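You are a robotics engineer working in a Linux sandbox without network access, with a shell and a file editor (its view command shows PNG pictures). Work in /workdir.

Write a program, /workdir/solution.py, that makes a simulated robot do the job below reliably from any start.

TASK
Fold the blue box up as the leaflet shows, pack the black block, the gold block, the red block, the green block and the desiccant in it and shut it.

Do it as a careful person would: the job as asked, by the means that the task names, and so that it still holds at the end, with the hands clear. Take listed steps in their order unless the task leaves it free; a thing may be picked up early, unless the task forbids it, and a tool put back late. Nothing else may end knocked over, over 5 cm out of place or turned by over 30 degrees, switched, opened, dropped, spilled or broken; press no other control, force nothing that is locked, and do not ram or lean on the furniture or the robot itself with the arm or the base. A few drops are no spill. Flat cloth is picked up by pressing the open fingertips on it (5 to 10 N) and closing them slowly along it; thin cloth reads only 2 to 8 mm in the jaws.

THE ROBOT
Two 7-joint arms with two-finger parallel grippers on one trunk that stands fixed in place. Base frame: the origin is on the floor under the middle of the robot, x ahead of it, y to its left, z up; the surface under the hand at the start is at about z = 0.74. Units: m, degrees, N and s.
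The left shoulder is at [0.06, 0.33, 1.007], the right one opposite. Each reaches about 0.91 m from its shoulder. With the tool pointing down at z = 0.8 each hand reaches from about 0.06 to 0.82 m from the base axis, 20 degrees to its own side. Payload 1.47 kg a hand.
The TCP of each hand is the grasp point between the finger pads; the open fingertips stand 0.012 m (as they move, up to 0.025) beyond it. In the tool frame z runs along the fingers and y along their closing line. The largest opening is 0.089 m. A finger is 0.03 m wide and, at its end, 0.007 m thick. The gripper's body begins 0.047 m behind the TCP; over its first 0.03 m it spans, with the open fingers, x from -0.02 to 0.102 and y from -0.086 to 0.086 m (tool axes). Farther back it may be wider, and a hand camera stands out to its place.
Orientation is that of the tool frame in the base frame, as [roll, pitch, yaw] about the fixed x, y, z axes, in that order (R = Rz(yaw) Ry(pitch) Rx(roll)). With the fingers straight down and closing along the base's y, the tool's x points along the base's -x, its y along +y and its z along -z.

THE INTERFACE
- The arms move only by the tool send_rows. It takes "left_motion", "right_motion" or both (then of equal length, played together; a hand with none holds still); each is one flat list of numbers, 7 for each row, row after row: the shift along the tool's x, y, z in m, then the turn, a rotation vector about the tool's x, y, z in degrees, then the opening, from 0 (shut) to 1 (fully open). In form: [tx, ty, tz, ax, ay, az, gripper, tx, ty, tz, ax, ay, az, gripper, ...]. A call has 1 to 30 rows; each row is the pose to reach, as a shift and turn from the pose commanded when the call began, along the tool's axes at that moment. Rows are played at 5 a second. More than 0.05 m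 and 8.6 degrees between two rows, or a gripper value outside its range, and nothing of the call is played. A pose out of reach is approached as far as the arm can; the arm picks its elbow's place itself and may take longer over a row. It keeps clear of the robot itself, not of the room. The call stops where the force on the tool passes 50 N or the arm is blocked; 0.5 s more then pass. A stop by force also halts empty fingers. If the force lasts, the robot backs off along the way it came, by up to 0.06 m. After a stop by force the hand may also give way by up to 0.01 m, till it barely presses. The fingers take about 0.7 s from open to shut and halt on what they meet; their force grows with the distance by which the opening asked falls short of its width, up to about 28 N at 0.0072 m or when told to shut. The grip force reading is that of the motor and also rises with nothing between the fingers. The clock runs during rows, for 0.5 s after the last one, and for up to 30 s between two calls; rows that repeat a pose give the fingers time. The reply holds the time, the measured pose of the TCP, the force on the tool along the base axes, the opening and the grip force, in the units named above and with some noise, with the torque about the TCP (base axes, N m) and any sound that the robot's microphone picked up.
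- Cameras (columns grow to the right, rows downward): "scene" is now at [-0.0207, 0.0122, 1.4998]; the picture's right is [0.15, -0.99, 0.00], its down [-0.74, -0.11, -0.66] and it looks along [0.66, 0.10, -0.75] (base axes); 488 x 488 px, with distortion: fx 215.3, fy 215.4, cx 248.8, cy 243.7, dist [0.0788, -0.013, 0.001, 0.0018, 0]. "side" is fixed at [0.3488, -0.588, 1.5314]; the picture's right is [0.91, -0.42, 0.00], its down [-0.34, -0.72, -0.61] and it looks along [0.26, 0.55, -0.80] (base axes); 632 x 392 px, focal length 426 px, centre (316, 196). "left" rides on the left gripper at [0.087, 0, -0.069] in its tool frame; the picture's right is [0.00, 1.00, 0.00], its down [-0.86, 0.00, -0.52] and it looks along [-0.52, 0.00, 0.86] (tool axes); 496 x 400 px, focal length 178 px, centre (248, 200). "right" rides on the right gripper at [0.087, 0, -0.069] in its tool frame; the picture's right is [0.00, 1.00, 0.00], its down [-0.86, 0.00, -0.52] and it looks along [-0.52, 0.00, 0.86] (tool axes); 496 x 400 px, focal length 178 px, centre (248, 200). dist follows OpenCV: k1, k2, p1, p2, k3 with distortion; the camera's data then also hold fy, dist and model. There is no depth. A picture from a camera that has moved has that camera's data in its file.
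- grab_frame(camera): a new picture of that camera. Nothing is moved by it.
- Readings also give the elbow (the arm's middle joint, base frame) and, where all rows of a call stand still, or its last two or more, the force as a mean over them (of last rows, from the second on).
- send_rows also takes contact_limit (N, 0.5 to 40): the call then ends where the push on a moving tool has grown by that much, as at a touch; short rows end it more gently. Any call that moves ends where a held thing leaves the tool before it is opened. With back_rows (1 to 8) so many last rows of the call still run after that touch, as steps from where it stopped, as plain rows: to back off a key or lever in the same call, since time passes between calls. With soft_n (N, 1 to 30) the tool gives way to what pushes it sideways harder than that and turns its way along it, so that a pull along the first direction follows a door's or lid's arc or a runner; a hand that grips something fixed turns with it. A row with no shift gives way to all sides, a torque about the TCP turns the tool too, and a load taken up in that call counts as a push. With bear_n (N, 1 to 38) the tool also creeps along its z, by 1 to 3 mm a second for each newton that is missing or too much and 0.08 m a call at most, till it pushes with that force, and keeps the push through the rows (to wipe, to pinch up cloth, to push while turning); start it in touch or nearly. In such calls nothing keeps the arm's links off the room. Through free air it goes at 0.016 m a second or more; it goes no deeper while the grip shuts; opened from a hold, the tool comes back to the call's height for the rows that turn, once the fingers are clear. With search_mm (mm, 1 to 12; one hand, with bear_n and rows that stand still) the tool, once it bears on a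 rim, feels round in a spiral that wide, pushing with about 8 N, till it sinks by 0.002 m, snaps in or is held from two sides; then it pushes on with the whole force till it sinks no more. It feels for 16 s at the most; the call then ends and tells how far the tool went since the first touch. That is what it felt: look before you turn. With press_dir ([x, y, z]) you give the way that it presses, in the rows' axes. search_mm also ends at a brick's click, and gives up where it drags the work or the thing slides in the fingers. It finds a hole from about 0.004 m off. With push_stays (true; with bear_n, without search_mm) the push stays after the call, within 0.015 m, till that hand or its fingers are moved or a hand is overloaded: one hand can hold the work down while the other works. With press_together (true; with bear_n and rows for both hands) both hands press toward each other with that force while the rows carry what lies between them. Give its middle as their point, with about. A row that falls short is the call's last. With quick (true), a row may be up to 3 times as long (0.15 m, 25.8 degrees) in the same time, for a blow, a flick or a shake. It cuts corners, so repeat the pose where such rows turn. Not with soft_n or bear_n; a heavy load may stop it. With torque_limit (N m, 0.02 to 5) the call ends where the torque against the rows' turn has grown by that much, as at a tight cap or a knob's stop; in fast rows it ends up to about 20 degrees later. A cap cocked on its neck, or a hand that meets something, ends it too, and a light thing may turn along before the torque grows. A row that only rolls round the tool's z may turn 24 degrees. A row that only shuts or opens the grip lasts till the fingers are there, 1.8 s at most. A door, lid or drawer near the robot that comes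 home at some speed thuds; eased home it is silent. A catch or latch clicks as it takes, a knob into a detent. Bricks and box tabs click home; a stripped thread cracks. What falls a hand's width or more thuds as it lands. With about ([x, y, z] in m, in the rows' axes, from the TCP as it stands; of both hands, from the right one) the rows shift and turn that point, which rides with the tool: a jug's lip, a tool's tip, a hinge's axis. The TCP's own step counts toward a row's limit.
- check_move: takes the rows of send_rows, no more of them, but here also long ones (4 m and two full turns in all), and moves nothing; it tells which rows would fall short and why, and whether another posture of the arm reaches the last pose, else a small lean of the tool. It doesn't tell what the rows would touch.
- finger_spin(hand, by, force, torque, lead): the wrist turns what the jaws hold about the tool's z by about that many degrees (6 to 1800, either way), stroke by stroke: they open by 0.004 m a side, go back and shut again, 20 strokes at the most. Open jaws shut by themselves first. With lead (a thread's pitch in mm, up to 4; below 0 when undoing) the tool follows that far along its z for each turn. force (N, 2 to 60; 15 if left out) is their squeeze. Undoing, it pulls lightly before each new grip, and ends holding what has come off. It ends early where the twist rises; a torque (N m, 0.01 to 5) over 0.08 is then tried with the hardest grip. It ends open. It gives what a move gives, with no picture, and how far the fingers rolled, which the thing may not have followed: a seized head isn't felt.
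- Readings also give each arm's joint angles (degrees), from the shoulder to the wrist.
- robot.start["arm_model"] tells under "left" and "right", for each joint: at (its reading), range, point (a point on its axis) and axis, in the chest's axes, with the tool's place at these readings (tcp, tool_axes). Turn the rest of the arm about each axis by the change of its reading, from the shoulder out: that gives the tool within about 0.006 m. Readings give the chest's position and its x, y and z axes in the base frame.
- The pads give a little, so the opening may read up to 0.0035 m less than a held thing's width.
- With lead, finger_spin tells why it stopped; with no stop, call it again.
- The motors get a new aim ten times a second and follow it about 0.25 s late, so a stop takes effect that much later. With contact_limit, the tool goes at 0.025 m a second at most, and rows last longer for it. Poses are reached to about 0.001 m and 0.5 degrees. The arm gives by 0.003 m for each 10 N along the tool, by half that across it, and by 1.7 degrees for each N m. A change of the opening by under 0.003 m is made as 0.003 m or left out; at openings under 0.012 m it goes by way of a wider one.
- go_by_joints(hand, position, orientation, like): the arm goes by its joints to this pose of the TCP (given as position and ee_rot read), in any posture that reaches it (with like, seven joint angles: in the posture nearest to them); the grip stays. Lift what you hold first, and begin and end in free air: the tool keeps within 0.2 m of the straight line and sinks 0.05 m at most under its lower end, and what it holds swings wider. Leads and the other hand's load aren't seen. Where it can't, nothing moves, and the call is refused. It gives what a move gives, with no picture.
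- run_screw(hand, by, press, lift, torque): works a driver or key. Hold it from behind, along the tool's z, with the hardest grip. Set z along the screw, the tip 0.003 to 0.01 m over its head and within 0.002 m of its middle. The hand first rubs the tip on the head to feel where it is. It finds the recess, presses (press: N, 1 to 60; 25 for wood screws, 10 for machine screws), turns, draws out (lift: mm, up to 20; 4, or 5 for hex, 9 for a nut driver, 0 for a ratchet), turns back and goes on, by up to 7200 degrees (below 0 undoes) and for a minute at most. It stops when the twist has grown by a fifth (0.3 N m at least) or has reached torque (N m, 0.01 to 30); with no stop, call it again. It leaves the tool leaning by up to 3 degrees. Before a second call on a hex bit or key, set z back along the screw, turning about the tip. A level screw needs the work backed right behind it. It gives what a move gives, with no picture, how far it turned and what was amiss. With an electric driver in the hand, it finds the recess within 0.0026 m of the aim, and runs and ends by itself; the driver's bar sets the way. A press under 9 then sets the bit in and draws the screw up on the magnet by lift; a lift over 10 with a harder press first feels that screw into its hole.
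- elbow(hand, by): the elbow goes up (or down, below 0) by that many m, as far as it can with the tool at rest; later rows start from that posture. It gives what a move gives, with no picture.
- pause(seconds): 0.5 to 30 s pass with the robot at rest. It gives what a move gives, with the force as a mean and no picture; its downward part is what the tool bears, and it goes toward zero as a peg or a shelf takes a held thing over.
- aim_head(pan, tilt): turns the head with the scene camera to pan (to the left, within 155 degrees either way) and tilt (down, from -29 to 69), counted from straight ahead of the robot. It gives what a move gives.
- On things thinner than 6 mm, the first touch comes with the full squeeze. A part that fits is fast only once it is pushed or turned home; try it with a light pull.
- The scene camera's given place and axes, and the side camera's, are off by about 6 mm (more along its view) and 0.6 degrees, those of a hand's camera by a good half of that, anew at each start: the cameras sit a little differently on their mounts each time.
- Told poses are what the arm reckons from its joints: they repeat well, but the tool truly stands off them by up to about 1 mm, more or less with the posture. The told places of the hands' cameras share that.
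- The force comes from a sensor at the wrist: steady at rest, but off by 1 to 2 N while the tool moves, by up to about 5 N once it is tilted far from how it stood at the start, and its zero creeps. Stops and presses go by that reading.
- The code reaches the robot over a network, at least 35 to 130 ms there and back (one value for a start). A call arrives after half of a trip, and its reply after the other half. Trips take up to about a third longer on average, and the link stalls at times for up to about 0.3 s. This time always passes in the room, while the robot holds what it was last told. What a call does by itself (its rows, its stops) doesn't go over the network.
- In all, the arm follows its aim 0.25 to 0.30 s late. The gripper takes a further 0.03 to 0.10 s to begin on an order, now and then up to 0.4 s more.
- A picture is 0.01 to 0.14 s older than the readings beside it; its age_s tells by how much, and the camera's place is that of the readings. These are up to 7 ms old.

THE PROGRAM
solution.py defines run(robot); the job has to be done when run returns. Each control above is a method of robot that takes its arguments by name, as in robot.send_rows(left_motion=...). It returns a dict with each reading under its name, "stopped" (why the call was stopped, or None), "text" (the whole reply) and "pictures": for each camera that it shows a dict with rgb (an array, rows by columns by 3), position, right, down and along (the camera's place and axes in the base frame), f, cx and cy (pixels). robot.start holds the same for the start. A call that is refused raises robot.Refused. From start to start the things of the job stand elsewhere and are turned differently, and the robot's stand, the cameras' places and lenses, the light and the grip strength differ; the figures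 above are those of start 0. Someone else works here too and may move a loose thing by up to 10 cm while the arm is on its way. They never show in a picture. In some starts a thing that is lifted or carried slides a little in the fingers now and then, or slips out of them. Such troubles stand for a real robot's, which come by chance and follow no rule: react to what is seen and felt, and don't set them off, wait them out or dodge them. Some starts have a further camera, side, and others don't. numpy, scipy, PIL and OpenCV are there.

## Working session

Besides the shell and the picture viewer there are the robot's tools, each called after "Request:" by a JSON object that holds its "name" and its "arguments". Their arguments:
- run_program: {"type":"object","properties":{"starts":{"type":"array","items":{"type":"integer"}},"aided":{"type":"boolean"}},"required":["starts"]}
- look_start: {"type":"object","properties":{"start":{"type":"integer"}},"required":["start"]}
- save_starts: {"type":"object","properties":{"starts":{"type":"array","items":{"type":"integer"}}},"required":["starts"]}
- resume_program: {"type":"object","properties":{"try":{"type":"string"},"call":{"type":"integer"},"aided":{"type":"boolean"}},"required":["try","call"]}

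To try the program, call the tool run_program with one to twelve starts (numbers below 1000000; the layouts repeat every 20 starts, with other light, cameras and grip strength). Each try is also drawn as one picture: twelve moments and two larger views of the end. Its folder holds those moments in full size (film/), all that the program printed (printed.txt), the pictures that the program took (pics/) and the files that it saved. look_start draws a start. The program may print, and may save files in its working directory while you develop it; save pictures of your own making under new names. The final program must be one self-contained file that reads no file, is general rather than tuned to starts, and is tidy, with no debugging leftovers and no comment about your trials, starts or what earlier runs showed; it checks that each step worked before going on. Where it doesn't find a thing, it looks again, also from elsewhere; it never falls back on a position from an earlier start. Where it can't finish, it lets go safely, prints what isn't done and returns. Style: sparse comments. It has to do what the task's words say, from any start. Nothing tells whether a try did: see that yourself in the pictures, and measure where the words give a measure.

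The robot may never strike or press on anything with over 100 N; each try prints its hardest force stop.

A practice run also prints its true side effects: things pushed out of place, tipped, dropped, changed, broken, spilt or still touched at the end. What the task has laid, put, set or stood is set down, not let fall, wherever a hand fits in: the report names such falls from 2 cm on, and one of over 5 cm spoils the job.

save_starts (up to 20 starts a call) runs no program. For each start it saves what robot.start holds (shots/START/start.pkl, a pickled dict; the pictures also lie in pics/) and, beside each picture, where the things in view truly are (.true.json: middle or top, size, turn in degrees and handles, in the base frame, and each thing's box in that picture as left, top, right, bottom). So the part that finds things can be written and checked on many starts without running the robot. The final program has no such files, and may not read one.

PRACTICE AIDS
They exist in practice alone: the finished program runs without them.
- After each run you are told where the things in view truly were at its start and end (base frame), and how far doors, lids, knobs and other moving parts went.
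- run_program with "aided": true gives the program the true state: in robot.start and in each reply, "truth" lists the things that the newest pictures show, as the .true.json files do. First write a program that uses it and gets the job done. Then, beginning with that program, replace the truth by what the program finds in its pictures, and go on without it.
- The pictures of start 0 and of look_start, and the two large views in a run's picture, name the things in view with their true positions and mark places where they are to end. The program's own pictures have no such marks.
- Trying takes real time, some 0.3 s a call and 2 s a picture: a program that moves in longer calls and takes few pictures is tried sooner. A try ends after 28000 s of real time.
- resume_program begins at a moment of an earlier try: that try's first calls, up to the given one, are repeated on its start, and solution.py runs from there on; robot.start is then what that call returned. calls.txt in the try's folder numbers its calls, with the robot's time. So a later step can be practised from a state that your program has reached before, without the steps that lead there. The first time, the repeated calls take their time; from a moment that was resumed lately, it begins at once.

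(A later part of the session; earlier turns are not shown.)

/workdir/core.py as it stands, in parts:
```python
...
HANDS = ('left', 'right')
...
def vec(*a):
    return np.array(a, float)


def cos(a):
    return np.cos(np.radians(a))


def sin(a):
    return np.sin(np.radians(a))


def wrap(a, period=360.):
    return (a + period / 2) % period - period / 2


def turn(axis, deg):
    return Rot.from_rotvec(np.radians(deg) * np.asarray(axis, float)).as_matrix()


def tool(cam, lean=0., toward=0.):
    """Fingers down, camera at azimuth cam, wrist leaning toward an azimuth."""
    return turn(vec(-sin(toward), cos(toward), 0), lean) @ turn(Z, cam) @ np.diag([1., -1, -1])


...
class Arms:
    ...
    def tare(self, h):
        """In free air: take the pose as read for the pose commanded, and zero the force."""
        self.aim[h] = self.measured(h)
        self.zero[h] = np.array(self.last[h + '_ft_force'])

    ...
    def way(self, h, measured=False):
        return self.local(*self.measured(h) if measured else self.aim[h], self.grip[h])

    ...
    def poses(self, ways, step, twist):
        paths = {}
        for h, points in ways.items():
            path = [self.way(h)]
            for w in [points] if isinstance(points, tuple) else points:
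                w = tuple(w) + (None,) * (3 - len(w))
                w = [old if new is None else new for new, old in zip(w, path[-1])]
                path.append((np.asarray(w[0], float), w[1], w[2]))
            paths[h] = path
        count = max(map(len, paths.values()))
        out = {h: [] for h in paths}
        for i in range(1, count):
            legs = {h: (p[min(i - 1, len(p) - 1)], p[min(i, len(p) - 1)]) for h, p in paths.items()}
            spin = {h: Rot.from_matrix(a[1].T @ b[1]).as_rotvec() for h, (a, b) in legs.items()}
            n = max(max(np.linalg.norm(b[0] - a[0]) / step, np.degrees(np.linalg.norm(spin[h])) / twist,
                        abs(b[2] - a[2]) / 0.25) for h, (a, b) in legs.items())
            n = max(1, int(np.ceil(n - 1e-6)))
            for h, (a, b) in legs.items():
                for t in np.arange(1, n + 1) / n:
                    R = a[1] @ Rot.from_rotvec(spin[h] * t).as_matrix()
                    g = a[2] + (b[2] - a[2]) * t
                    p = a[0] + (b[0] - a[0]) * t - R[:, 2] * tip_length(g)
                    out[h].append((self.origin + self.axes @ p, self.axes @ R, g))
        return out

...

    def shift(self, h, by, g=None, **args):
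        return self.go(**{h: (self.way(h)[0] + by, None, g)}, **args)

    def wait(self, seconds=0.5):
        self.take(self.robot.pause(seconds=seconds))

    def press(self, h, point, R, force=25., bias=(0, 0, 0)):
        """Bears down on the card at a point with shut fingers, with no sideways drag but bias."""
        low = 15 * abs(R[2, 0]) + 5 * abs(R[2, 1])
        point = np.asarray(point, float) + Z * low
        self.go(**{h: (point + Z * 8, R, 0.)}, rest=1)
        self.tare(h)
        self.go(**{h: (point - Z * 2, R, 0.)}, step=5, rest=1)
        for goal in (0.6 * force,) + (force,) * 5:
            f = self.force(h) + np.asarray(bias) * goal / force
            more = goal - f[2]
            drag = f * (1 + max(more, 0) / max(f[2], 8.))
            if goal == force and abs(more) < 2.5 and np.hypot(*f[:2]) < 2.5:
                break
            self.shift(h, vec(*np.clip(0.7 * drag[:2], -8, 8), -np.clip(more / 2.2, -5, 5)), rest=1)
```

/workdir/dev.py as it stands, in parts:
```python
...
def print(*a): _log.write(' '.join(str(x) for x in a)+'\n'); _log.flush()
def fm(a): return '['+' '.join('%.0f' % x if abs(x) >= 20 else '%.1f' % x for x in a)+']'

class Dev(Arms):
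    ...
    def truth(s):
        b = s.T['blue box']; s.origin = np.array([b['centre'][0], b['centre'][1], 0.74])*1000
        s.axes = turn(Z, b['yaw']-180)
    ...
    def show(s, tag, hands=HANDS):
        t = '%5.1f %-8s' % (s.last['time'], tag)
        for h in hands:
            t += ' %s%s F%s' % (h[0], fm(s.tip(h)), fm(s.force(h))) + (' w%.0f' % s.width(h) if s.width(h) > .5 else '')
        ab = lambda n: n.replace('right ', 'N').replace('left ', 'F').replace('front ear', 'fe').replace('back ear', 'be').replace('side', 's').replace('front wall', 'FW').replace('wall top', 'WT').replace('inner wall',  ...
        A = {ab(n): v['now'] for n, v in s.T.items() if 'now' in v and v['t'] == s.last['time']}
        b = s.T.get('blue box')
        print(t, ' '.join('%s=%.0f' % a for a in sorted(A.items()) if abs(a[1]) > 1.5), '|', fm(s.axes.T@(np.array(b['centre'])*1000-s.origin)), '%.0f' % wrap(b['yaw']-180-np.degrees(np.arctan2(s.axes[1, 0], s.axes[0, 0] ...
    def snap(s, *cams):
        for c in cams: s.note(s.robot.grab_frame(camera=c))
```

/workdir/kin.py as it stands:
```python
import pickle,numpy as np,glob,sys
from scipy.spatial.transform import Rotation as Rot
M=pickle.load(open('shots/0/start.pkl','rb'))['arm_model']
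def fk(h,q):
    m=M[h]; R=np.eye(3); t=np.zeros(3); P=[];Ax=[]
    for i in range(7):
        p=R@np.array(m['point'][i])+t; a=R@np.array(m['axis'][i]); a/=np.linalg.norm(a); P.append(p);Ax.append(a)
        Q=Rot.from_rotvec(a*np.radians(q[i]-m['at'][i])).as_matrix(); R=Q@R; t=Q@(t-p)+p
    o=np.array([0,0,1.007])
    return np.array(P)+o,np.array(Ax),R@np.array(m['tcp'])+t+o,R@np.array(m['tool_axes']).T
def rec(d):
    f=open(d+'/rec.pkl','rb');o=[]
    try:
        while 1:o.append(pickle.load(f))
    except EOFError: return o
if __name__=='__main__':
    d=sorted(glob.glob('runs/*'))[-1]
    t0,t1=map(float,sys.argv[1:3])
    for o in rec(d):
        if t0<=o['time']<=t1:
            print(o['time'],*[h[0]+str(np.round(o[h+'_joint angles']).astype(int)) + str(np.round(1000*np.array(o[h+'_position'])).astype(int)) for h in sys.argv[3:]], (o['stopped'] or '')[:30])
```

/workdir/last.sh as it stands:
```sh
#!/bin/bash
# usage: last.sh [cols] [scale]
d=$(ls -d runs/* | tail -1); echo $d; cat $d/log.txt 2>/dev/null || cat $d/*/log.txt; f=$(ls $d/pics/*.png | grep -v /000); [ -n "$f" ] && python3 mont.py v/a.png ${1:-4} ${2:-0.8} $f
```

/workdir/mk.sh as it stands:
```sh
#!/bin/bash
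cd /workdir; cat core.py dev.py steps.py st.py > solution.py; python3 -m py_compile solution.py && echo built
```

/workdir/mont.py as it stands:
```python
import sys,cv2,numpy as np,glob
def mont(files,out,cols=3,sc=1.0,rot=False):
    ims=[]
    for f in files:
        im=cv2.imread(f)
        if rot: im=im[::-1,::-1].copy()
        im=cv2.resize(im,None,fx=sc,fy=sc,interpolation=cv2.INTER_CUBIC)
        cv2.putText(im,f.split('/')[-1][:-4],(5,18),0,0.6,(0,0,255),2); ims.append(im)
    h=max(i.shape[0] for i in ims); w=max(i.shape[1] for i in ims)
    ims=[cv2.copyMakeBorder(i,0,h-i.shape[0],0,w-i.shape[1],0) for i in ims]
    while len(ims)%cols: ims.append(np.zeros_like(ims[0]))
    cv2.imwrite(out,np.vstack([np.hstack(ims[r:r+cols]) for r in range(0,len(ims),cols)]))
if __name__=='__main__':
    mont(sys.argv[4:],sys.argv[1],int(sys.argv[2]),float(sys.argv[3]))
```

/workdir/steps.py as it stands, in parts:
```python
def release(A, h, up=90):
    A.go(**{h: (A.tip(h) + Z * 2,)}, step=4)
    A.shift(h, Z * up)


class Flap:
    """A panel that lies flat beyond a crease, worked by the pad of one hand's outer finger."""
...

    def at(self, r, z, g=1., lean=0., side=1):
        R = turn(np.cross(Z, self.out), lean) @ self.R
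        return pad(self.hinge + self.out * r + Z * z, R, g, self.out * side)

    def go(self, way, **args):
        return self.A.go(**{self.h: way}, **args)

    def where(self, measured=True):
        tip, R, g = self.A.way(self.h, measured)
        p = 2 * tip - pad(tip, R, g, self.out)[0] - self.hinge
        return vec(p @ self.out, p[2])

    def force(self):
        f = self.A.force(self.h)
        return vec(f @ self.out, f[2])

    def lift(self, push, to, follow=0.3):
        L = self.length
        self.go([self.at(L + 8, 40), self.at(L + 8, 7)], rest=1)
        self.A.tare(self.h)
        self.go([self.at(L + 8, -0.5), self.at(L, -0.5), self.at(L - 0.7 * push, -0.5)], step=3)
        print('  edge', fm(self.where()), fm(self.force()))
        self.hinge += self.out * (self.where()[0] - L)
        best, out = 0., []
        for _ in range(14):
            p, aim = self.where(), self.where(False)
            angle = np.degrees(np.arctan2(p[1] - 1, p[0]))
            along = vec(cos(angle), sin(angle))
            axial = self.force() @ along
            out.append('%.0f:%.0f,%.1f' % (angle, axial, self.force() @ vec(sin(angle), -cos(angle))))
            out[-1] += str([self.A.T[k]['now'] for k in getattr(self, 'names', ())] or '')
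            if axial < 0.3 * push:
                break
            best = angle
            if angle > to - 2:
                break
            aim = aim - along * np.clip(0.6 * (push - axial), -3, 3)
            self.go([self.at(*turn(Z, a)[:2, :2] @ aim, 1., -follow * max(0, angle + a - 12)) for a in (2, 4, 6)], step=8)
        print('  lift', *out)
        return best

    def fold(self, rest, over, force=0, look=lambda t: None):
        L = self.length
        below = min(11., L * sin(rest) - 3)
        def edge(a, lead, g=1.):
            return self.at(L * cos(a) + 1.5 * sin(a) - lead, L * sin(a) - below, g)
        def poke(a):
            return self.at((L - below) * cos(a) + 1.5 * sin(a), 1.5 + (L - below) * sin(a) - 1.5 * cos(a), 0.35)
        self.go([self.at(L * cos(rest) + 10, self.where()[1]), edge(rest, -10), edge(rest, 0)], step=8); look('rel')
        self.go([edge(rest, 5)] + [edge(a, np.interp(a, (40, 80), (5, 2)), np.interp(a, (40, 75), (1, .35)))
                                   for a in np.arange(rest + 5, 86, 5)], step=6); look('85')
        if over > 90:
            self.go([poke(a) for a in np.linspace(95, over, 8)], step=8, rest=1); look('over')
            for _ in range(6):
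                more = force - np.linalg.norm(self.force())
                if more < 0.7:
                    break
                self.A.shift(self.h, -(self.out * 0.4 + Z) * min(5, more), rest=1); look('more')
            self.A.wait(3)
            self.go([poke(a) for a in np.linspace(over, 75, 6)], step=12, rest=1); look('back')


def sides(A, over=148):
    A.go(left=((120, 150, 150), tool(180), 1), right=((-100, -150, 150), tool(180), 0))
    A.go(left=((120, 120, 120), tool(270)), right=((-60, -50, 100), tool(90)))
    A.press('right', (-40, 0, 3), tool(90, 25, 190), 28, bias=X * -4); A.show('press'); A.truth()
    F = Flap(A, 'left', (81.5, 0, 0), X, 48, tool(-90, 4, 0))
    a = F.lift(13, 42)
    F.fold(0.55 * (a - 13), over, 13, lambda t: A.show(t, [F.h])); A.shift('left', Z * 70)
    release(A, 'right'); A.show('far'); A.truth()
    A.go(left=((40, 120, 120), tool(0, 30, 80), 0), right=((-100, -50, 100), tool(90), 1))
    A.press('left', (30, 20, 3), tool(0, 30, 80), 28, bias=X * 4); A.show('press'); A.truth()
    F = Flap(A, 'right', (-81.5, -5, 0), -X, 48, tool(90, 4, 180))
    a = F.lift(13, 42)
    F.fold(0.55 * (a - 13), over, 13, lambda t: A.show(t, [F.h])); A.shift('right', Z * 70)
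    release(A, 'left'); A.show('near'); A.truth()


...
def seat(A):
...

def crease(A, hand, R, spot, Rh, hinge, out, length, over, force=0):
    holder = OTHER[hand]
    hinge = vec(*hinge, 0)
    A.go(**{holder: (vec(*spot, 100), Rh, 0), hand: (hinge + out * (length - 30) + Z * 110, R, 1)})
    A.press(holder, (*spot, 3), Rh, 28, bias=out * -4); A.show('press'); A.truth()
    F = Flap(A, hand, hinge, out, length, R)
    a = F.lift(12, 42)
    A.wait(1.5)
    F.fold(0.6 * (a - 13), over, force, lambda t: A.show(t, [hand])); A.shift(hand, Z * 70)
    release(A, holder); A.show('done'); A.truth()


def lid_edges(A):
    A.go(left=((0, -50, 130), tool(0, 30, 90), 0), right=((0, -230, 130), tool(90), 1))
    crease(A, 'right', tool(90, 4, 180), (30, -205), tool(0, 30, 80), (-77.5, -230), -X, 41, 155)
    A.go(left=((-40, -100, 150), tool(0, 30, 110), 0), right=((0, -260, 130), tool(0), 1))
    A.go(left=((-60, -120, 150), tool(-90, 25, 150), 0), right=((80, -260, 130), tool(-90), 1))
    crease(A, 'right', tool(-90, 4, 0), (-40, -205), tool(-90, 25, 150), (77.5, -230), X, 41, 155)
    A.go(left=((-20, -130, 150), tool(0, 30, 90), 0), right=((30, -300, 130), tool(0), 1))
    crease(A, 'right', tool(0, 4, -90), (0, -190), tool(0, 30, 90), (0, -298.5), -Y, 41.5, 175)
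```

Request:
{"name": "resume_program", "arguments": {"try": "030_start12", "call": 156, "aided": true}}

```text
start 12: the program ran to its end; ended at 317 s after 36 calls; force stops 1, the hardest at 50 N; side effects: none; picture: runs/032_start12/film.png
truly, at the start (base frame, m): blue box middle [0.525, 0.058, 0.741], turned 175.0 degrees; black block middle [0.732, 0.325, 0.758], turned 167.0 degrees; blue box inside top [0.525, 0.057, 0.743], turned 175.0 degrees; gold block middle [0.73, 0.235, 0.758], turned -101.0 degrees; red block middle [0.747, 0.068, 0.758], turned -102.0 degrees; green block middle [0.732, -0.123, 0.758], turned 12.0 degrees; desiccant middle [0.752, -0.053, 0.754], turned -65.0 degrees; blue box right lid wing middle [0.41, -0.153, 0.741], turned to 0.0 degrees (shut 90.0, open 0.0); blue box lid middle [0.506, -0.158, 0.741], turned to 0.0 degrees (shut 90.0, open 0.0); blue box right back ear middle [0.409, -0.043, 0.741], turned to 0.0 degrees (shut 90.0, open 0.0); blue box back wall middle [0.515, -0.053, 0.741], turned to -0.0 degrees (shut 90.0, open 0.0); blue box lid flap middle [0.497, -0.259, 0.741], turned to 0.0 degrees (shut 90.0, open 0.0); blue box left lid wing middle [0.601, -0.17, 0.741], turned to 0.0 degrees (shut 90.0, open 0.0); blue box right front ear middle [0.429, 0.18, 0.741], turned to -0.0 degrees (shut 90.0, open 0.0); blue box left back ear middle [0.621, -0.061, 0.741], turned to 0.0 degrees (shut 90.0, open 0.0); blue box right side middle [0.419, 0.068, 0.741], turned to 0.0 degrees (shut 90.0, open 0.0)
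truly, at the end (base frame, m): blue box middle [0.537, 0.059, 0.742], turned 178.0 degrees; black block middle [0.732, 0.325, 0.758], turned 167.0 degrees; blue box inside top [0.537, 0.058, 0.743], turned 178.0 degrees; gold block middle [0.73, 0.235, 0.758], turned -101.0 degrees; red block middle [0.747, 0.068, 0.758], turned -102.0 degrees; green block middle [0.732, -0.123, 0.758], turned 12.0 degrees; desiccant middle [0.752, -0.053, 0.754], turned -65.0 degrees; blue box lid middle [0.528, -0.158, 0.741], turned to 0.0 degrees (shut 90.0, open 0.0); blue box right lid wing middle [0.432, -0.157, 0.742], turned to 0.4 degrees (shut 90.0, open 0.0); blue box left lid wing middle [0.623, -0.165, 0.742], turned to 0.3 degrees (shut 90.0, open 0.0); blue box left back ear middle [0.588, -0.031, 0.766], turned to 79.3 degrees (shut 90.0, open 0.0); blue box back wall middle [0.532, -0.052, 0.742], turned to -0.0 degrees (shut 90.0, open 0.0); blue box right back ear middle [0.478, -0.027, 0.766], turned to 78.4 degrees (shut 90.0, open 0.0); blue box lid flap middle [0.523, -0.259, 0.742], turned to 0.1 degrees (shut 90.0, open 0.0); blue box left side middle [0.619, 0.056, 0.766], turned to 89.4 degrees (shut 90.0, open 0.0); green air plug middle [0.626, -0.346, 0.747], turned 90.0 degrees
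truly, parts that move: blue box right lid wing turns from 90 (shut) to 0 (open) degrees: 0 at the start, 0 to 0.4 on the way, 0.4 at the end; blue box lid turns from 90 (shut) to 0 (open) degrees: 0 at the start, 0 to 0.1 on the way, 0 at the end; blue box right back ear turns from 90 (shut) to 0 (open) degrees: 0 at the start, 0 to 78.5 on the way, 78.4 at the end; blue box back wall turns from 90 (shut) to 0 (open) degrees: -0 at the start, -0.2 to 0.5 on the way, -0 at the end; blue box lid flap turns from 90 (shut) to 0 (open) degrees: 0 at the start, 0 to 0.1 on the way, 0.1 at the end; blue box left lid wing turns from 90 (shut) to 0 (open) degrees: 0 at the start, 0 to 0.3 on the way, 0.3 at the end; blue box right front ear turns from 90 (shut) to 0 (open) degrees: -0 at the start, -0 to -0 on the way, -0 at the end; blue box left back ear turns from 90 (shut) to 0 (open) degrees: 0 at the start, 0 to 79.4 on the way, 79.3 at the end
```

```bash
cd /workdir && ./last.sh 3 1 | sed -E 's/ (F|N)(be|fe|s)=[0-9-]+//g' | tail -12; python3 kin.py 259 300 left right
```

```text
271.0 z40 [1.5 79 52] [-8.9 2.6 25] w0.0 90 90 89 89 89
272.0 z38 [1.6 79 52] [-8.9 1.6 27] w0.0 90 91 88 89 89
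273.0 free [-0.1 80 77] [-0.2 0.1 0.2] w0.0 89 91 88 89 89
289.1 press    l[33 -206 5.1] F[-3.5 -0.6 26] r[-94 -231 94] F[0.3 -0.1 -0.1] w89 | [0.9 1.1 2.0] 1  
   !! 290.5 ['stopped in row 4 (right hand): the force on the tool passed its limit at 50 N (the readings are from after the stop); the commanded pose is now the measured one']
  edge [36 0.3] [5.7 2.3]
  lift -1:6,-2.4 -1:3,3.5
298.1 rel      r[-69 -230 4.8] F[0.8 1.5 -4.0] w89 | [6.0 0.3 2.0] 1  
302.5 85       r[-63 -230 50] F[0.8 1.4 -3.9] w31 | [6.0 0.3 2.0] 1  
305.1 over     r[-14.4 -227 27] F[-8.3 2.9 3.4] w31 | [6.0 0.3 2.0] 1  
311.8 back     r[-72 -230 50] F[0.8 1.5 -3.8] w31 | [6.0 0.3 2.0] 1  
316.9 done     l[33 -211 121] F[-0.4 0.5 -0.4] r[-72 -230 120] F[0.6 1.1 -4.2] w31 | [6.0 0.3 2.0] 1  
259.9 l[ 52  29 -32 118  24  40   1][538 142 777] r[ 30  31   0 115  60  29 -19][531  -3 764] 
261.2 l[ 52  29 -32 118  24  40   1][538 142 777] r[ 33  22  -4 117  50  35  -6][526  -4 835] 
262.9 l[ 55  23 -35 117  18  45   5][536 138 824] r[ 33  22  -4 117  50  35  -6][526  -4 835] 
263.9 l[ 55  24 -34 117  19  45   5][537 137 819] r[ 33  22  -4 117  50  35  -6][526  -4 835] 
264.9 l[ 54  24 -34 117  19  45   5][536 138 818] r[ 33  22  -4 117  50  35  -6][526  -4 835] 
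265.9 l[ 54  24 -34 117  19  45   5][536 138 818] r[ 33  22  -4 117  50  35  -6][526  -4 835] 
267.0 l[ 54  24 -34 117  19  45   5][536 137 818] r[ 33  22  -4 117  50  35  -6][526  -4 835] 
268.0 l[ 54  24 -34 117  19  44   5][536 137 817] r[ 33  22  -4 117  50  35  -6][525  -4 835] 
269.0 l[ 54  24 -34 117  19  44   5][536 137 817] r[ 33  22  -4 117  50  35  -6][525  -4 835] 
270.0 l[ 54  24 -34 117  19  44   5][537 136 817] r[ 33  22  -4 117  50  35  -6][525  -4 835] 
271.0 l[ 54  24 -34 117  19  44   5][537 136 816] r[ 33  22  -4 117  50  35  -6][525  -3 835] 
272.0 l[ 54  24 -34 117  19  44   5][537 136 816] r[ 33  22  -4 117  50  35  -6][525  -3 835] 
273.0 l[ 55  21 -35 116  16  48   7][536 138 841] r[ 33  22  -4 117  50  35  -6][526  -3 835] 
274.8 l[ 55  21 -35 116  16  48   7][536 138 842] r[ 40  12 -18 120   5  50  23][ 511 -142  864] 
277.8 l[ 47  18 -24 113  49  50 -12][528  21 892] r[ 29  10 -10 123   1  49 -67][ 508 -171  864] 
280.2 l[ 50  41 -20  84  51  56   4][ 549 -136  862] r[ 32  -4  -7 144  -5  38 -56][ 420 -166  846] 
281.6 l[ 48  48 -15  84  55  49  -3][ 549 -136  776] r[ 32  -4  -7 144  -5  38 -56][ 420 -166  846] 
283.0 l[ 48  50 -15  83  55  49  -3][ 549 -138  768] r[ 32  -4  -7 144  -5  38 -56][ 419 -166  846] 
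284.0 l[ 47  50 -15  82  55  49  -3][ 551 -138  767] r[ 32  -4  -7 144  -5  38 -56][ 419 -166  846] 
285.0 l[ 47  50 -14  83  56  49  -4][ 551 -138  767] r[ 32  -4  -7 144  -5  38 -56][ 419 -166  846] 
286.0 l[ 47  50 -14  83  56  48  -4][ 551 -138  766] r[ 32  -4  -7 144  -5  38 -56][ 419 -166  846] 
287.1 l[ 47  50 -14  84  56  48  -5][ 551 -138  766] r[ 32  -4  -7 144  -5  38 -56][ 419 -166  846] 
288.1 l[ 47  50 -14  84  56  47  -5][ 551 -138  766] r[ 32  -4  -7 144  -5  38 -56][ 419 -166  846] 
289.1 l[ 47  50 -14  84  57  47  -6][ 551 -138  766] r[ 32  -4  -7 144  -5  38 -56][ 419 -166  846] 
290.5 l[ 47  49 -13  85  57  46  -6][ 551 -137  767] r[ 34  12 -10 144   0  22 -62][ 429 -168  754] stopped in row 4 (right hand):
293.0 l[ 47  49 -13  84  57  46  -6][ 553 -137  767] r[ 33  14  -9 142   1  21 -64][ 449 -166  755] 
294.2 l[ 47  49 -13  84  57  46  -6][ 553 -137  767] r[ 33  14  -9 141   1  21 -64][ 453 -168  756] 
296.3 l[ 47  49 -13  84  57  46  -6][ 553 -137  767] r[ 33  14  -9 141   1  21 -64][ 453 -168  756] 
298.1 l[ 47  49 -13  84  57  46  -6][ 553 -137  767] r[ 33  14  -9 142   0  20 -63][ 449 -167  757] ls: cannot access 'runs/032_start12/pics/*.png': No such file or directory
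```

```bash
cd /workdir && python3 - <<'E'
s=open('core.py').read()
a=s.index("    def shift(")
s=s[:a]+'''    def swing(self, h, R):
        """Orientations on the way to R that turn the camera round by the front, as the wrist allows."""
        ends = []
        for Q in (self.way(h)[1], R):
            tilt = Rot.align_vectors([-Q[:, 2]], [Z])[0]
            x = (self.axes @ tilt.inv().as_matrix() @ Q)[:, 0]
            middle = -25 if h == 'left' else 25
            cam = middle + wrap(np.degrees(np.arctan2(x[1], x[0])) - middle)
            ends.append(np.append(tilt.as_rotvec(), cam))
        return [Rot.from_rotvec(e[:3]).as_matrix() @ self.axes.T @ tool(e[3]) for e in np.linspace(*ends, 5)[1:]]

    def travel(self, height=130., **goals):
        """Takes hands up, over and to a point above their goals, keeping them apart while they turn."""
        now = {h: self.way(h) for h in HANDS}
        goals = {h: goals.get(h, now[h]) for h in HANDS}
        middle = sum(g[0][1] for g in goals.values()) / 2
        ways = {}
        for h, side in zip(HANDS, (1, -1)):
            (a, _, grip), (b, R, g) = now[h], goals[h]
            a, b = (vec(*p[:2], max(p[2], height)) for p in (a, b))
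            c, d = (vec(p[0], middle + side * max(side * (p[1] - middle), 140), p[2]) for p in (a, b))
            ways[h] = [(a,), (c,)] + [(c + (d - c) * (i + 1) / 4, Q, g) for i, Q in enumerate(self.swing(h, R))] + [(b,)]
        return self.go(**ways, step=45, twist=8.4)

    def lower(self, h, way, **args):
        """Goes to a way point, slowly over the last stretch."""
        p = self.way(h)[0]
        gap = np.linalg.norm(way[0] - p)
        near = [(way[0] + (p - way[0]) * d / gap,) + tuple(way[1:]) for d in (36, 16, 6) if d < gap]
        return self.go(**{h: near + [way]}, rest=1, **args)

'''+s[a:]
s=s.replace("self.go(**{h: (point + Z * 8, R, 0.)}, rest=1)","self.lower(h, (point + Z * 8, R, 0.))")
s=s.replace("""            n = max(1, int(np.ceil(n - 1e-6)))
""","""            if n < 1e-3 and 1 < count - 1 and (i < count - 1 or out[next(iter(out))]):
                continue
            n = max(1, int(np.ceil(n - 1e-6)))
""")
open('core.py','w').write(s)
s=open('steps.py').read()
s=s.replace("self.go([self.at(L + 8, 40), self.at(L + 8, 7)], rest=1)","self.go(self.at(L + 8, 70)); self.A.lower(self.h, self.at(L + 8, 7))")
s=s.replace("A.go(**{holder: (vec(*spot, 100), Rh, 0), hand: (hinge + out * (length - 30) + Z * 110, R, 1)})","A.travel(**{holder: (vec(*spot, 0), Rh, 0), hand: (hinge + out * (length - 30), R, 1)})")
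a=s.index("def lid_edges")
s=s[:a]+'''def lid_edges(A):
    crease(A, 'right', tool(90, 4, 180), (30, -205), tool(0, 30, 80), (-77.5, -230), -X, 41, 155)
    crease(A, 'right', tool(-90, 4, 0), (-40, -195), tool(-90, 28, 135), (77.5, -230), X, 41, 155)
    crease(A, 'right', tool(0, 4, -90), (0, -195), tool(0, 30, 90), (0, -298.5), -Y, 41.5, 175)
'''
open('steps.py','w').write(s)
E
cat > st.py <<'E'

def run(robot):
    A = Dev(robot); A.grip['right'] = 0; A.truth(); A.show('start')
    release(A, 'right'); A.truth()
    seat(A)
    lid_edges(A)
    A.snap('right', 'left', 'side'); A.show('end')
E
./mk.sh
```

```text
built
```

Request:
{"name": "resume_program", "arguments": {"try": "030_start12", "call": 156, "aided": true}}

```text
start 12: the program ran to its end; ended at 433 s after 108 calls; force stops 0; side effects: none; picture: runs/033_start12/film.png
truly, at the start (base frame, m): blue box middle [0.525, 0.058, 0.741], turned 175.0 degrees; black block middle [0.732, 0.325, 0.758], turned 167.0 degrees; blue box inside top [0.525, 0.057, 0.743], turned 175.0 degrees; gold block middle [0.73, 0.235, 0.758], turned -101.0 degrees; red block middle [0.747, 0.068, 0.758], turned -102.0 degrees; green block middle [0.732, -0.123, 0.758], turned 12.0 degrees; desiccant middle [0.752, -0.053, 0.754], turned -65.0 degrees; blue box right lid wing middle [0.41, -0.153, 0.741], turned to 0.0 degrees (shut 90.0, open 0.0); blue box lid middle [0.506, -0.158, 0.741], turned to 0.0 degrees (shut 90.0, open 0.0); blue box right back ear middle [0.409, -0.043, 0.741], turned to 0.0 degrees (shut 90.0, open 0.0); blue box back wall middle [0.515, -0.053, 0.741], turned to -0.0 degrees (shut 90.0, open 0.0); blue box lid flap middle [0.497, -0.259, 0.741], turned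 to 0.0 degrees (shut 90.0, open 0.0); blue box left lid wing middle [0.601, -0.17, 0.741], turned to 0.0 degrees (shut 90.0, open 0.0); blue box right front ear middle [0.429, 0.18, 0.741], turned to -0.0 degrees (shut 90.0, open 0.0); blue box left back ear middle [0.621, -0.061, 0.741], turned to 0.0 degrees (shut 90.0, open 0.0); blue box right side middle [0.419, 0.068, 0.741], turned to 0.0 degrees (shut 90.0, open 0.0)
truly, at the end (base frame, m): blue box middle [0.551, 0.063, 0.742], turned 180.0 degrees; black block middle [0.732, 0.325, 0.758], turned 167.0 degrees; blue box inside top [0.551, 0.062, 0.743], turned 180.0 degrees; gold block middle [0.73, 0.235, 0.758], turned -101.0 degrees; red block middle [0.747, 0.068, 0.758], turned -102.0 degrees; green block middle [0.732, -0.123, 0.758], turned 12.0 degrees; desiccant middle [0.752, -0.053, 0.754], turned -65.0 degrees; blue box lid middle [0.55, -0.154, 0.741], turned to 0.0 degrees (shut 90.0, open 0.0); blue box lid flap middle [0.549, -0.255, 0.746], turned to 12.6 degrees (shut 90.0, open 0.0); blue box back wall middle [0.55, -0.048, 0.741], turned to -0.0 degrees (shut 90.0, open 0.0); blue box left back ear middle [0.605, -0.025, 0.766], turned to 79.3 degrees (shut 90.0, open 0.0); blue box right back ear middle [0.495, -0.025, 0.766], turned to 78.4 degrees (shut 90.0, open 0.0); blue box left lid wing middle [0.646, -0.158, 0.742], turned to 1.7 degrees (shut 90.0, open 0.0); blue box right lid wing middle [0.454, -0.157, 0.742], turned to 1.0 degrees (shut 90.0, open 0.0); green air plug middle [0.626, -0.346, 0.747], turned 90.0 degrees; green air line middle [0.506, -0.37, 0.743]
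truly, parts that move: blue box right lid wing turns from 90 (shut) to 0 (open) degrees: 0 at the start, 0 to 9.5 on the way, 1 at the end; blue box lid turns from 90 (shut) to 0 (open) degrees: 0 at the start, 0 to 0.2 on the way, 0 at the end; blue box right back ear turns from 90 (shut) to 0 (open) degrees: 0 at the start, 0 to 78.5 on the way, 78.4 at the end; blue box back wall turns from 90 (shut) to 0 (open) degrees: -0 at the start, -0.2 to 0.5 on the way, -0 at the end; blue box lid flap turns from 90 (shut) to 0 (open) degrees: 0 at the start, 0 to 31.2 on the way, 12.6 at the end; blue box left lid wing turns from 90 (shut) to 0 (open) degrees: 0 at the start, 0 to 15.5 on the way, 1.7 at the end; blue box right front ear turns from 90 (shut) to 0 (open) degrees: -0 at the start, -0 to -0 on the way, -0 at the end; blue box left back ear turns from 90 (shut) to 0 (open) degrees: 0 at the start, 0 to 79.4 on the way, 79.3 at the end
```

```bash
cd /workdir && ./last.sh 3 1 | sed -E 's/ (F|N)(be|fe|s)=[0-9-]+//g' | tail -n +13 | cut -c1-220
```

```text
273.0 free [-0.1 80 77] [-0.2 0.1 0.2] w0.0 89 91 88 89 89
289.9 press    l[36 -207 5.2] F[-6.4 2.0 28] r[-94 -230 114] F[0.1 0.0 -0.4] w89 | [3.1 -0.8 2.0] 1  
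  edge [41 0.1] [11.6 4.0]
  lift -1:12,-4.3 -1:10,1.9 -1:8,9.0 -1:9,12.7 -0:9,17.9 2:9,18.9 5:10,19.5 8:10,19.9 14:7,20.6 14:9,20.1 18:8,20.9 21:6,21.8 24:7,20.6 42:5,19.6
315.6 rel      r[-76 -230 3.0] F[0.4 0.5 -6.9] w89 | [18.8 4.0 2.0] 4  
319.1 85       r[-67 -230 26] F[5.7 3.1 -17.5] w31 | [18.8 4.0 2.0] 4  
321.5 over     r[-34 -231 11.6] F[5.7 3.1 -18.1] w31 | [18.8 4.0 2.0] 4  
326.9 back     r[-72 -230 26] F[5.7 3.1 -18.3] w31 | [17.8 3.9 2.0] 4  
331.3 done     l[40 -200 96] F[0.2 -0.1 -0.4] r[-73 -230 96] F[5.8 3.0 -18.1] w31 | [17.8 3.9 2.0] 4  
348.4 press    l[-41 -195 9.3] F[3.6 -0.1 25] r[87 -230 126] F[5.9 2.5 -18.1] w89 | [0.0 0.0 2.0] 0  
  edge [37 2.2] [9.7 -0.9]
  lift 2:10,1.2 6:10,2.5 11:11,4.0 16:11,5.0 23:-0,0.1
362.4 rel      r[70 -230 6.3] F[0.3 0.1 0.0] w89 | [-0.0 -2.0 2.0] -1  
366.4 85       r[62 -230 43] F[0.1 -0.0 0.1] w31 | [-0.0 -2.0 2.0] -1  
368.8 over     r[19.7 -230 23] F[0.0 0.0 0.1] w31 | [-0.0 -2.0 2.0] -1  
374.2 back     r[70 -230 44] F[-0.1 -0.1 -0.2] w31 | [-0.0 -2.0 2.0] -1  
379.5 done     l[-46 -195 101] F[-0.6 -0.5 -0.8] r[71 -230 112] F[-0.1 -0.1 -0.3] w31 | [-0.0 -1.0 1.0] -1  
394.2 press    l[-1.1 -192 4.4] F[-7.4 2.5 32] r[-0.4 -310 130] F[-0.1 0.0 0.1] w89 Fw=2 | [-1.0 2.0 1.0] 0  
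  edge [40 0.3] [8.7 2.6]
  lift -1:9,-2.7 2:11,0.3 7:12,1.6 10:12,2.2 16:13,2.5 20:11,3.3 26:13,3.0 30:13,4.1 35:12,6.0 37:15,7.8 40:15,10.6
416.3 rel      r[-0.5 -294 5.8] F[0.1 0.2 0.5] w89 Fw=2 flap=10 | [1.0 2.0 2.0] 0  
420.5 85       r[-0.3 -288 33] F[-0.2 0.1 0.1] w31 Fw=2 flap=13 | [1.0 2.0 2.0] 0  
422.9 over     r[4.6 -251 18.1] F[-8.2 -8.5 21] w32 Fw=2 flap=13 | [1.0 2.0 2.0] 0  
428.3 back     r[-0.2 -292 33] F[0.3 0.3 0.1] w31 Fw=2 flap=13 | [1.0 2.0 2.0] 0  
432.7 done     l[0.9 -192 96] F[0.0 0.2 -0.4] r[0.8 -291 103] F[-0.1 0.1 0.2] w31 Fw=2 flap=13 | [1.0 2.0 2.0] 0  
432.7 end      l[-0.1 -194 96] F[0.0 0.2 -0.4] r[-0.2 -293 103] F[-0.1 0.1 0.2] w31 Fw=2 flap=13 | [0.0 0.0 2.0] 0  
```

```bash
cd /workdir && python3 - <<'E'
s=open('core.py').read()
s=s.replace("        return self.go(**ways, step=45, twist=8.4)\n","""        done = self.go(**ways, step=45, twist=8.4, rest=1)
        for h in HANDS:
            self.tare(h)
        return done
""")
open('core.py','w').write(s)
s=open('steps.py').read()
a=s.index("    def lift("); b=s.index("    def fold(")
s=s[:a]+'''    def lift(self, push, to, follow=0.3):
        L, A, h = self.length, self.A, self.h
        self.go(self.at(L + 6, 70)); A.lower(h, self.at(L + 6, 6))
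        A.tare(h)
        for z in (0, -1.5, -3, -4.5):
            self.go(self.at(L + 6, z), step=3, rest=1)
            if self.force()[1] > 2:
                break
        print('  floor', z, fm(self.where()), fm(self.force()))
        self.go([self.at(L, z), self.at(L - 0.8 * push, z - 1)], step=3)
        print('  edge', fm(self.where()), fm(self.force()))
        self.hinge += self.out * (self.where()[0] - L)
        best, out = 0., []
        for _ in range(10):
            p, aim = self.where(), self.where(False)
            angle = np.degrees(np.arctan2(p[1] - 1, p[0]))
            along = vec(cos(angle), sin(angle))
            axial = self.force() @ along
            out.append('%.0f:%.0f,%.1f' % (angle, axial, self.force() @ vec(sin(angle), -cos(angle))))
            out[-1] += str([self.A.T[k]['now'] for k in getattr(self, 'names', ())] or '')
            if axial < 0.3 * push:
                break
            best = angle
            if angle > to - 2:
                break
            aim = aim - along * np.clip(0.7 * (push - axial), -3, 3)
            rise = min(10., to + 1 - angle) * vec(1, 2, 3) / 3
            self.go([self.at(*turn(Z, a)[:2, :2] @ aim, self.g, -follow * max(0, angle + a - 12)) for a in rise], step=8)
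        print('  lift', *out)
        return best

'''+s[b:]
s=s.replace("""    def at(self, r, z, g=1., lean=0., side=1):
""","""    g = 0.5

    def at(self, r, z, g=0.5, lean=0., side=1):
""")
s=s.replace("def edge(a, lead, g=1.):","def edge(a, lead, g=.5):").replace("np.interp(a, (40, 75), (1, .35))","np.interp(a, (40, 75), (.5, .35))")
s=s.replace("(hinge + out * (length - 30), R, 1)","(hinge + out * (length - 16), R, .5)")
s=s.replace("    F = Flap(A, hand, hinge, out, length, R)\n    a = F.lift(12, 42)","    F = Flap(A, hand, hinge, out, length, R); F.names = [name]\n    a = F.lift(13, 42)").replace("def crease(A, hand,","def crease(A, name, hand,")
a=s.index("def lid_edges")
s=s[:a]+'''def lid_edges(A):
    crease(A, 'right lid wing', 'right', tool(90, 8, 180), (30, -205), tool(0, 30, 80), (-77.5, -230), -X, 41, 155)
    crease(A, 'left lid wing', 'right', tool(-90, 8, 0), (-40, -195), tool(-90, 28, 135), (77.5, -230), X, 41, 155)
    crease(A, 'lid flap', 'right', tool(0, 8, -90), (0, -185), tool(0, 30, 90), (0, -298.5), -Y, 41.5, 175)
'''
open('steps.py','w').write(s)
E
./mk.sh
```

```text
built
```

Request:
{"name": "resume_program", "arguments": {"try": "030_start12", "call": 156, "aided": true}}

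```text
start 12: the program ran to its end; ended at 424 s after 101 calls; force stops 0; side effects: none; picture: runs/034_start12/film.png
truly, at the start (base frame, m): blue box middle [0.525, 0.058, 0.741], turned 175.0 degrees; black block middle [0.732, 0.325, 0.758], turned 167.0 degrees; blue box inside top [0.525, 0.057, 0.743], turned 175.0 degrees; gold block middle [0.73, 0.235, 0.758], turned -101.0 degrees; red block middle [0.747, 0.068, 0.758], turned -102.0 degrees; green block middle [0.732, -0.123, 0.758], turned 12.0 degrees; desiccant middle [0.752, -0.053, 0.754], turned -65.0 degrees; blue box right lid wing middle [0.41, -0.153, 0.741], turned to 0.0 degrees (shut 90.0, open 0.0); blue box lid middle [0.506, -0.158, 0.741], turned to 0.0 degrees (shut 90.0, open 0.0); blue box right back ear middle [0.409, -0.043, 0.741], turned to 0.0 degrees (shut 90.0, open 0.0); blue box back wall middle [0.515, -0.053, 0.741], turned to -0.0 degrees (shut 90.0, open 0.0); blue box lid flap middle [0.497, -0.259, 0.741], turned to 0.0 degrees (shut 90.0, open 0.0); blue box left lid wing middle [0.601, -0.17, 0.741], turned to 0.0 degrees (shut 90.0, open 0.0); blue box right front ear middle [0.429, 0.18, 0.741], turned to -0.0 degrees (shut 90.0, open 0.0); blue box left back ear middle [0.621, -0.061, 0.741], turned to 0.0 degrees (shut 90.0, open 0.0); blue box right side middle [0.419, 0.068, 0.741], turned to 0.0 degrees (shut 90.0, open 0.0)
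truly, at the end (base frame, m): blue box middle [0.536, 0.06, 0.742], turned 176.0 degrees; black block middle [0.732, 0.325, 0.758], turned 167.0 degrees; blue box inside top [0.536, 0.059, 0.743], turned 176.0 degrees; gold block middle [0.73, 0.235, 0.758], turned -101.0 degrees; red block middle [0.747, 0.068, 0.758], turned -102.0 degrees; green block middle [0.732, -0.123, 0.758], turned 12.0 degrees; desiccant middle [0.752, -0.053, 0.754], turned -65.0 degrees; blue box lid flap middle [0.517, -0.235, 0.761], turned to 98.7 degrees (shut 90.0, open 0.0); blue box lid middle [0.522, -0.157, 0.741], turned to 0.1 degrees (shut 90.0, open 0.0); blue box back wall middle [0.529, -0.051, 0.742], turned to -0.1 degrees (shut 90.0, open 0.0); blue box right back ear middle [0.476, -0.025, 0.766], turned to 78.4 degrees (shut 90.0, open 0.0); blue box left back ear middle [0.585, -0.031, 0.766], turned to 79.3 degrees (shut 90.0, open 0.0); blue box right lid wing middle [0.426, -0.153, 0.744], turned to 7.8 degrees (shut 90.0, open 0.0); blue box left lid wing middle [0.618, -0.166, 0.743], turned to 5.5 degrees (shut 90.0, open 0.0); green air line middle [0.506, -0.37, 0.743]; green air plug middle [0.626, -0.346, 0.747], turned 90.0 degrees
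truly, parts that move: blue box right lid wing turns from 90 (shut) to 0 (open) degrees: 0 at the start, 0 to 24 on the way, 7.8 at the end; blue box lid turns from 90 (shut) to 0 (open) degrees: 0 at the start, 0 to 0.2 on the way, 0.1 at the end; blue box right back ear turns from 90 (shut) to 0 (open) degrees: 0 at the start, 0 to 78.5 on the way, 78.4 at the end; blue box back wall turns from 90 (shut) to 0 (open) degrees: -0 at the start, -0.2 to 0.5 on the way, -0.1 at the end; blue box lid flap turns from 90 (shut) to 0 (open) degrees: 0 at the start, 0 to 171.7 on the way, 98.7 at the end; blue box left lid wing turns from 90 (shut) to 0 (open) degrees: 0 at the start, 0 to 14.5 on the way, 5.5 at the end; blue box right front ear turns from 90 (shut) to 0 (open) degrees: -0 at the start, -0 to -0 on the way, -0 at the end; blue box left back ear turns from 90 (shut) to 0 (open) degrees: 0 at the start, 0 to 79.4 on the way, 79.3 at the end
```

```bash
cd /workdir && ./last.sh 3 1 | sed -E 's/ (F|N)(be|fe|s)=[0-9-]+//g' | tail -n +13 | cut -c1-220
```

```text
273.0 free [-0.1 81 77] [-0.2 -0.0 0.2] w0.0 89 91 88 89 89
289.1 press    l[35 -206 5.3] F[-6.2 1.8 28] r[-109 -230 115] F[0.2 0.0 0.2] w44 | [4.1 -0.7 2.0] 1  
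  floor 0 [47 0.5] [-0.9 2.2]
  edge [39 -0.1] [13.6 11.2]
  lift -1:13,-11.5[-0.0] 0:8,0.4[1.1] 6:11,1.9[6.2] 12:12,3.7[11.3] 20:14,5.1[17.3] 29:15,5.7[24.0] 57:-0,-0.1[5.6]
307.6 rel      r[-93 -230 4.8] F[0.1 -0.2 0.0] w44 Nw=6 | [3.0 0.2 2.0] 1  
311.5 85       r[-63 -231 39] F[0.1 0.0 0.0] w31 Nw=8 | [3.0 0.2 2.0] 1  
313.9 over     r[-26 -230 20.0] F[0.4 0.0 0.2] w31 Nw=8 | [3.0 0.2 2.0] 1  
319.3 back     r[-71 -230 39] F[0.4 -0.2 0.1] w31 Nw=8 | [3.0 0.2 2.0] 1  
323.8 done     l[35 -204 97] F[0.0 0.0 -0.3] r[-70 -231 108] F[0.2 0.0 0.1] w31 Nw=8 | [2.9 1.2 2.0] 1  
341.2 press    l[-42 -195 9.5] F[4.7 -1.2 26] r[102 -230 129] F[0.1 -0.1 0.2] w45 Nw=8 | [-2.0 -0.1 2.0] 0  
  floor -1.5 [47 0.2] [-0.4 2.7]
  edge [35 0.2] [8.5 -0.1]
  lift -1:9,-0.1[0.3] 8:10,3.1[8.5] 15:11,5.2[14.5] 24:-0,-0.2[3.3]
356.6 rel      r[92 -231 7.1] F[0.2 0.0 -0.2] w45 Fw=3 Nw=8 | [0.1 -2.0 2.0] -2  
360.8 85       r[60 -230 46] F[0.1 -0.3 -0.1] w33 Fw=6 Nw=8 | [0.1 -2.0 2.0] -2  
363.2 over     r[18.8 -231 24] F[0.5 0.0 -0.2] w33 Fw=6 Nw=8 | [0.1 -2.0 2.0] -2  
369.7 back     r[70 -230 45] F[-0.1 0.1 -0.2] w33 Fw=6 Nw=8 | [0.1 -2.0 2.0] -2  
374.1 done     l[-44 -195 101] F[0.0 -0.3 -0.9] r[70 -230 115] F[-0.2 -0.0 -0.2] w33 Fw=6 Nw=8 | [0.1 -2.0 2.0] -2  
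388.3 press    l[1.3 -183 4.6] F[-2.1 -2.1 28] r[0.5 -324 131] F[0.0 -0.1 -0.3] w44 Fw=6 Nw=8 | [-0.1 2.0 2.0] 0  
  floor -1.5 [47 0.6] [0.3 3.5]
  edge [39 0.3] [12.2 4.9]
  lift -1:12,-5.1[0.0] 2:12,0.8[3.3] 12:11,2.9[12.5] 20:13,3.2[20.2] 28:13,3.8[27.2] 39:14,3.5[38.4] 43:14,3.5[41.7]
407.1 rel      r[-0.4 -313 6.8] F[0.3 -0.2 0.0] w44 Fw=6 Nw=8 flap=19 | [0.9 2.1 2.0] 0  
410.5 85       r[-0.8 -287 34] F[-0.1 -3.5 -0.5] w32 Fw=6 Nw=8 flap=81 | [0.9 2.1 2.0] 0  
412.9 over     r[0.2 -248 9.7] F[0.2 -0.8 2.7] w32 Fw=6 Nw=8 flap=171 | [0.9 2.1 2.0] 0  
418.3 back     r[-1.1 -290 35] F[0.3 -0.1 0.1] w32 Fw=6 Nw=8 flap=99 | [0.9 2.1 2.0] 0  
423.3 done     l[1.9 -183 97] F[0.4 -0.2 0.4] r[-0.2 -290 104] F[0.0 -0.2 -0.2] w32 Fw=6 Nw=8 flap=99 | [0.9 2.1 2.0] 0  
423.3 end      l[1.1 -185 97] F[0.4 -0.2 0.4] r[-1.0 -292 104] F[0.0 -0.2 -0.2] w32 Fw=6 Nw=8 flap=99 | [0.0 0.0 2.0] 0  
```

```bash
cd /workdir && python3 - <<'E'
s=open('steps.py').read()
a=s.index("    def lift("); b=s.index("def sides(")
s=s[:a]+'''    def feel_floor(self):
        r = self.length + 7
        self.go(self.at(r, 70)); self.A.lower(self.h, self.at(r, 6))
        self.A.tare(self.h)
        for self.floor in (0.5, -1, -2.5, -4):
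            self.go(self.at(r, self.floor), step=3, rest=1)
            if self.force()[1] > 1.5:
                break
        self.floor += self.force()[1] / 3
        print('  floor', '%.1f' % self.floor, fm(self.where()), fm(self.force()))

    def lift(self, rest, push, to, follow=0.3):
        """Pushes against the panel's edge and carries it up by friction; gives the angle reached."""
        L = self.length
        r, z = L * cos(rest), self.floor + (max(1., L * sin(rest) - 10) if rest else -1)
        self.depth = max(0., L * sin(rest) + self.floor - z - 1.5)
        self.go([self.at(L + 7, self.where()[1]), self.at(L + 7, z + 1), self.at(r + 2, z)], step=8)
        self.go(self.at(r - 0.85 * push, z), step=3)
        print('  edge', fm(self.where()), fm(self.force()))
        if not rest:
            self.hinge += self.out * np.clip(self.where()[0] - L, -4, 4)
        best, out, up = 0., [], vec(0, self.depth - self.floor)
        for _ in range(12):
            p, aim = self.where() + up, self.where(False) + up
            angle = np.degrees(np.arctan2(p[1], p[0]))
            along = vec(cos(angle), sin(angle))
            axial = self.force() @ along
            out.append('%.0f:%.0f,%.1f' % (angle, axial, self.force() @ vec(sin(angle), -cos(angle))))
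            out[-1] += str([self.A.T[k]['now'] for k in getattr(self, 'names', ())] or '')
            if axial < 0.25 * push:
                break
            best = angle
            if angle > to - 2:
                break
            goal = push * (np.interp(angle, (25, 50), (1, 0.55)) if rest else 1)
            aim = aim - along * np.clip(0.7 * (goal - axial), -3, 3)
            rise = min(10., to + 1 - angle) * vec(1, 2, 3) / 3
            self.go([self.at(*turn(Z, a)[:2, :2] @ aim - up, 0.5, -follow * max(0, angle + a - 15)) for a in rise], step=8)
        print('  lift', *out)
        return best

    def erect(self, push, first=26, to=52):
        self.feel_floor()
        most = self.lift(0, push, first)
        for _ in range(3):
            self.A.wait(1)
            most = max(most, self.lift(max(3., 0.5 * (most - 9)), push, to))
            if most > to - 2:
                break
        L = self.length
        self.go([self.at(L * cos(a) + 1.5 * sin(a) - np.interp(a, (55, 85), (5, 2)), L * sin(a) - self.depth - 3, np.interp(a, (55, 75), (.5, .35)),
                         np.interp(a, (55, 85), (-10, -4))) for a in range(58, 89, 6)], step=6)

    def overfold(self, over, force=0, look=lambda t: None):
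        r = self.length - 9
        def poke(a):
            return self.at(r * cos(a) + 1.5 * sin(a), 1.5 + r * sin(a) - 1.5 * cos(a), 0.35, -4)
        look('85')
        self.go([poke(a) for a in np.linspace(95, over, 8)], step=8, rest=1); look('over')
        for _ in range(6):
            more = force - np.linalg.norm(self.force())
            if more < 0.7:
                break
            self.A.shift(self.h, -(self.out * 0.4 + Z) * min(5, more), rest=1); look('more')
        self.A.wait(4)
        self.go([poke(a) for a in np.linspace(over, 75, 6)], step=12, rest=1); look('back')


'''+s[b:]
a=s.index("    a = F.lift(13, 42)\n    A.wait(1.5)"); b=s.index("    release(A, holder); A.show('done')")
s=s[:a]+"    F.erect(14); F.overfold(over, force, lambda t: A.show(t, [hand])); A.shift(hand, Z * 70)\n"+s[b:]
s=s.replace("Rh, 28, bias=out * -4)","Rh, 30, bias=out * 6)")
open('steps.py','w').write(s)
E
./mk.sh
```

```text
built
```

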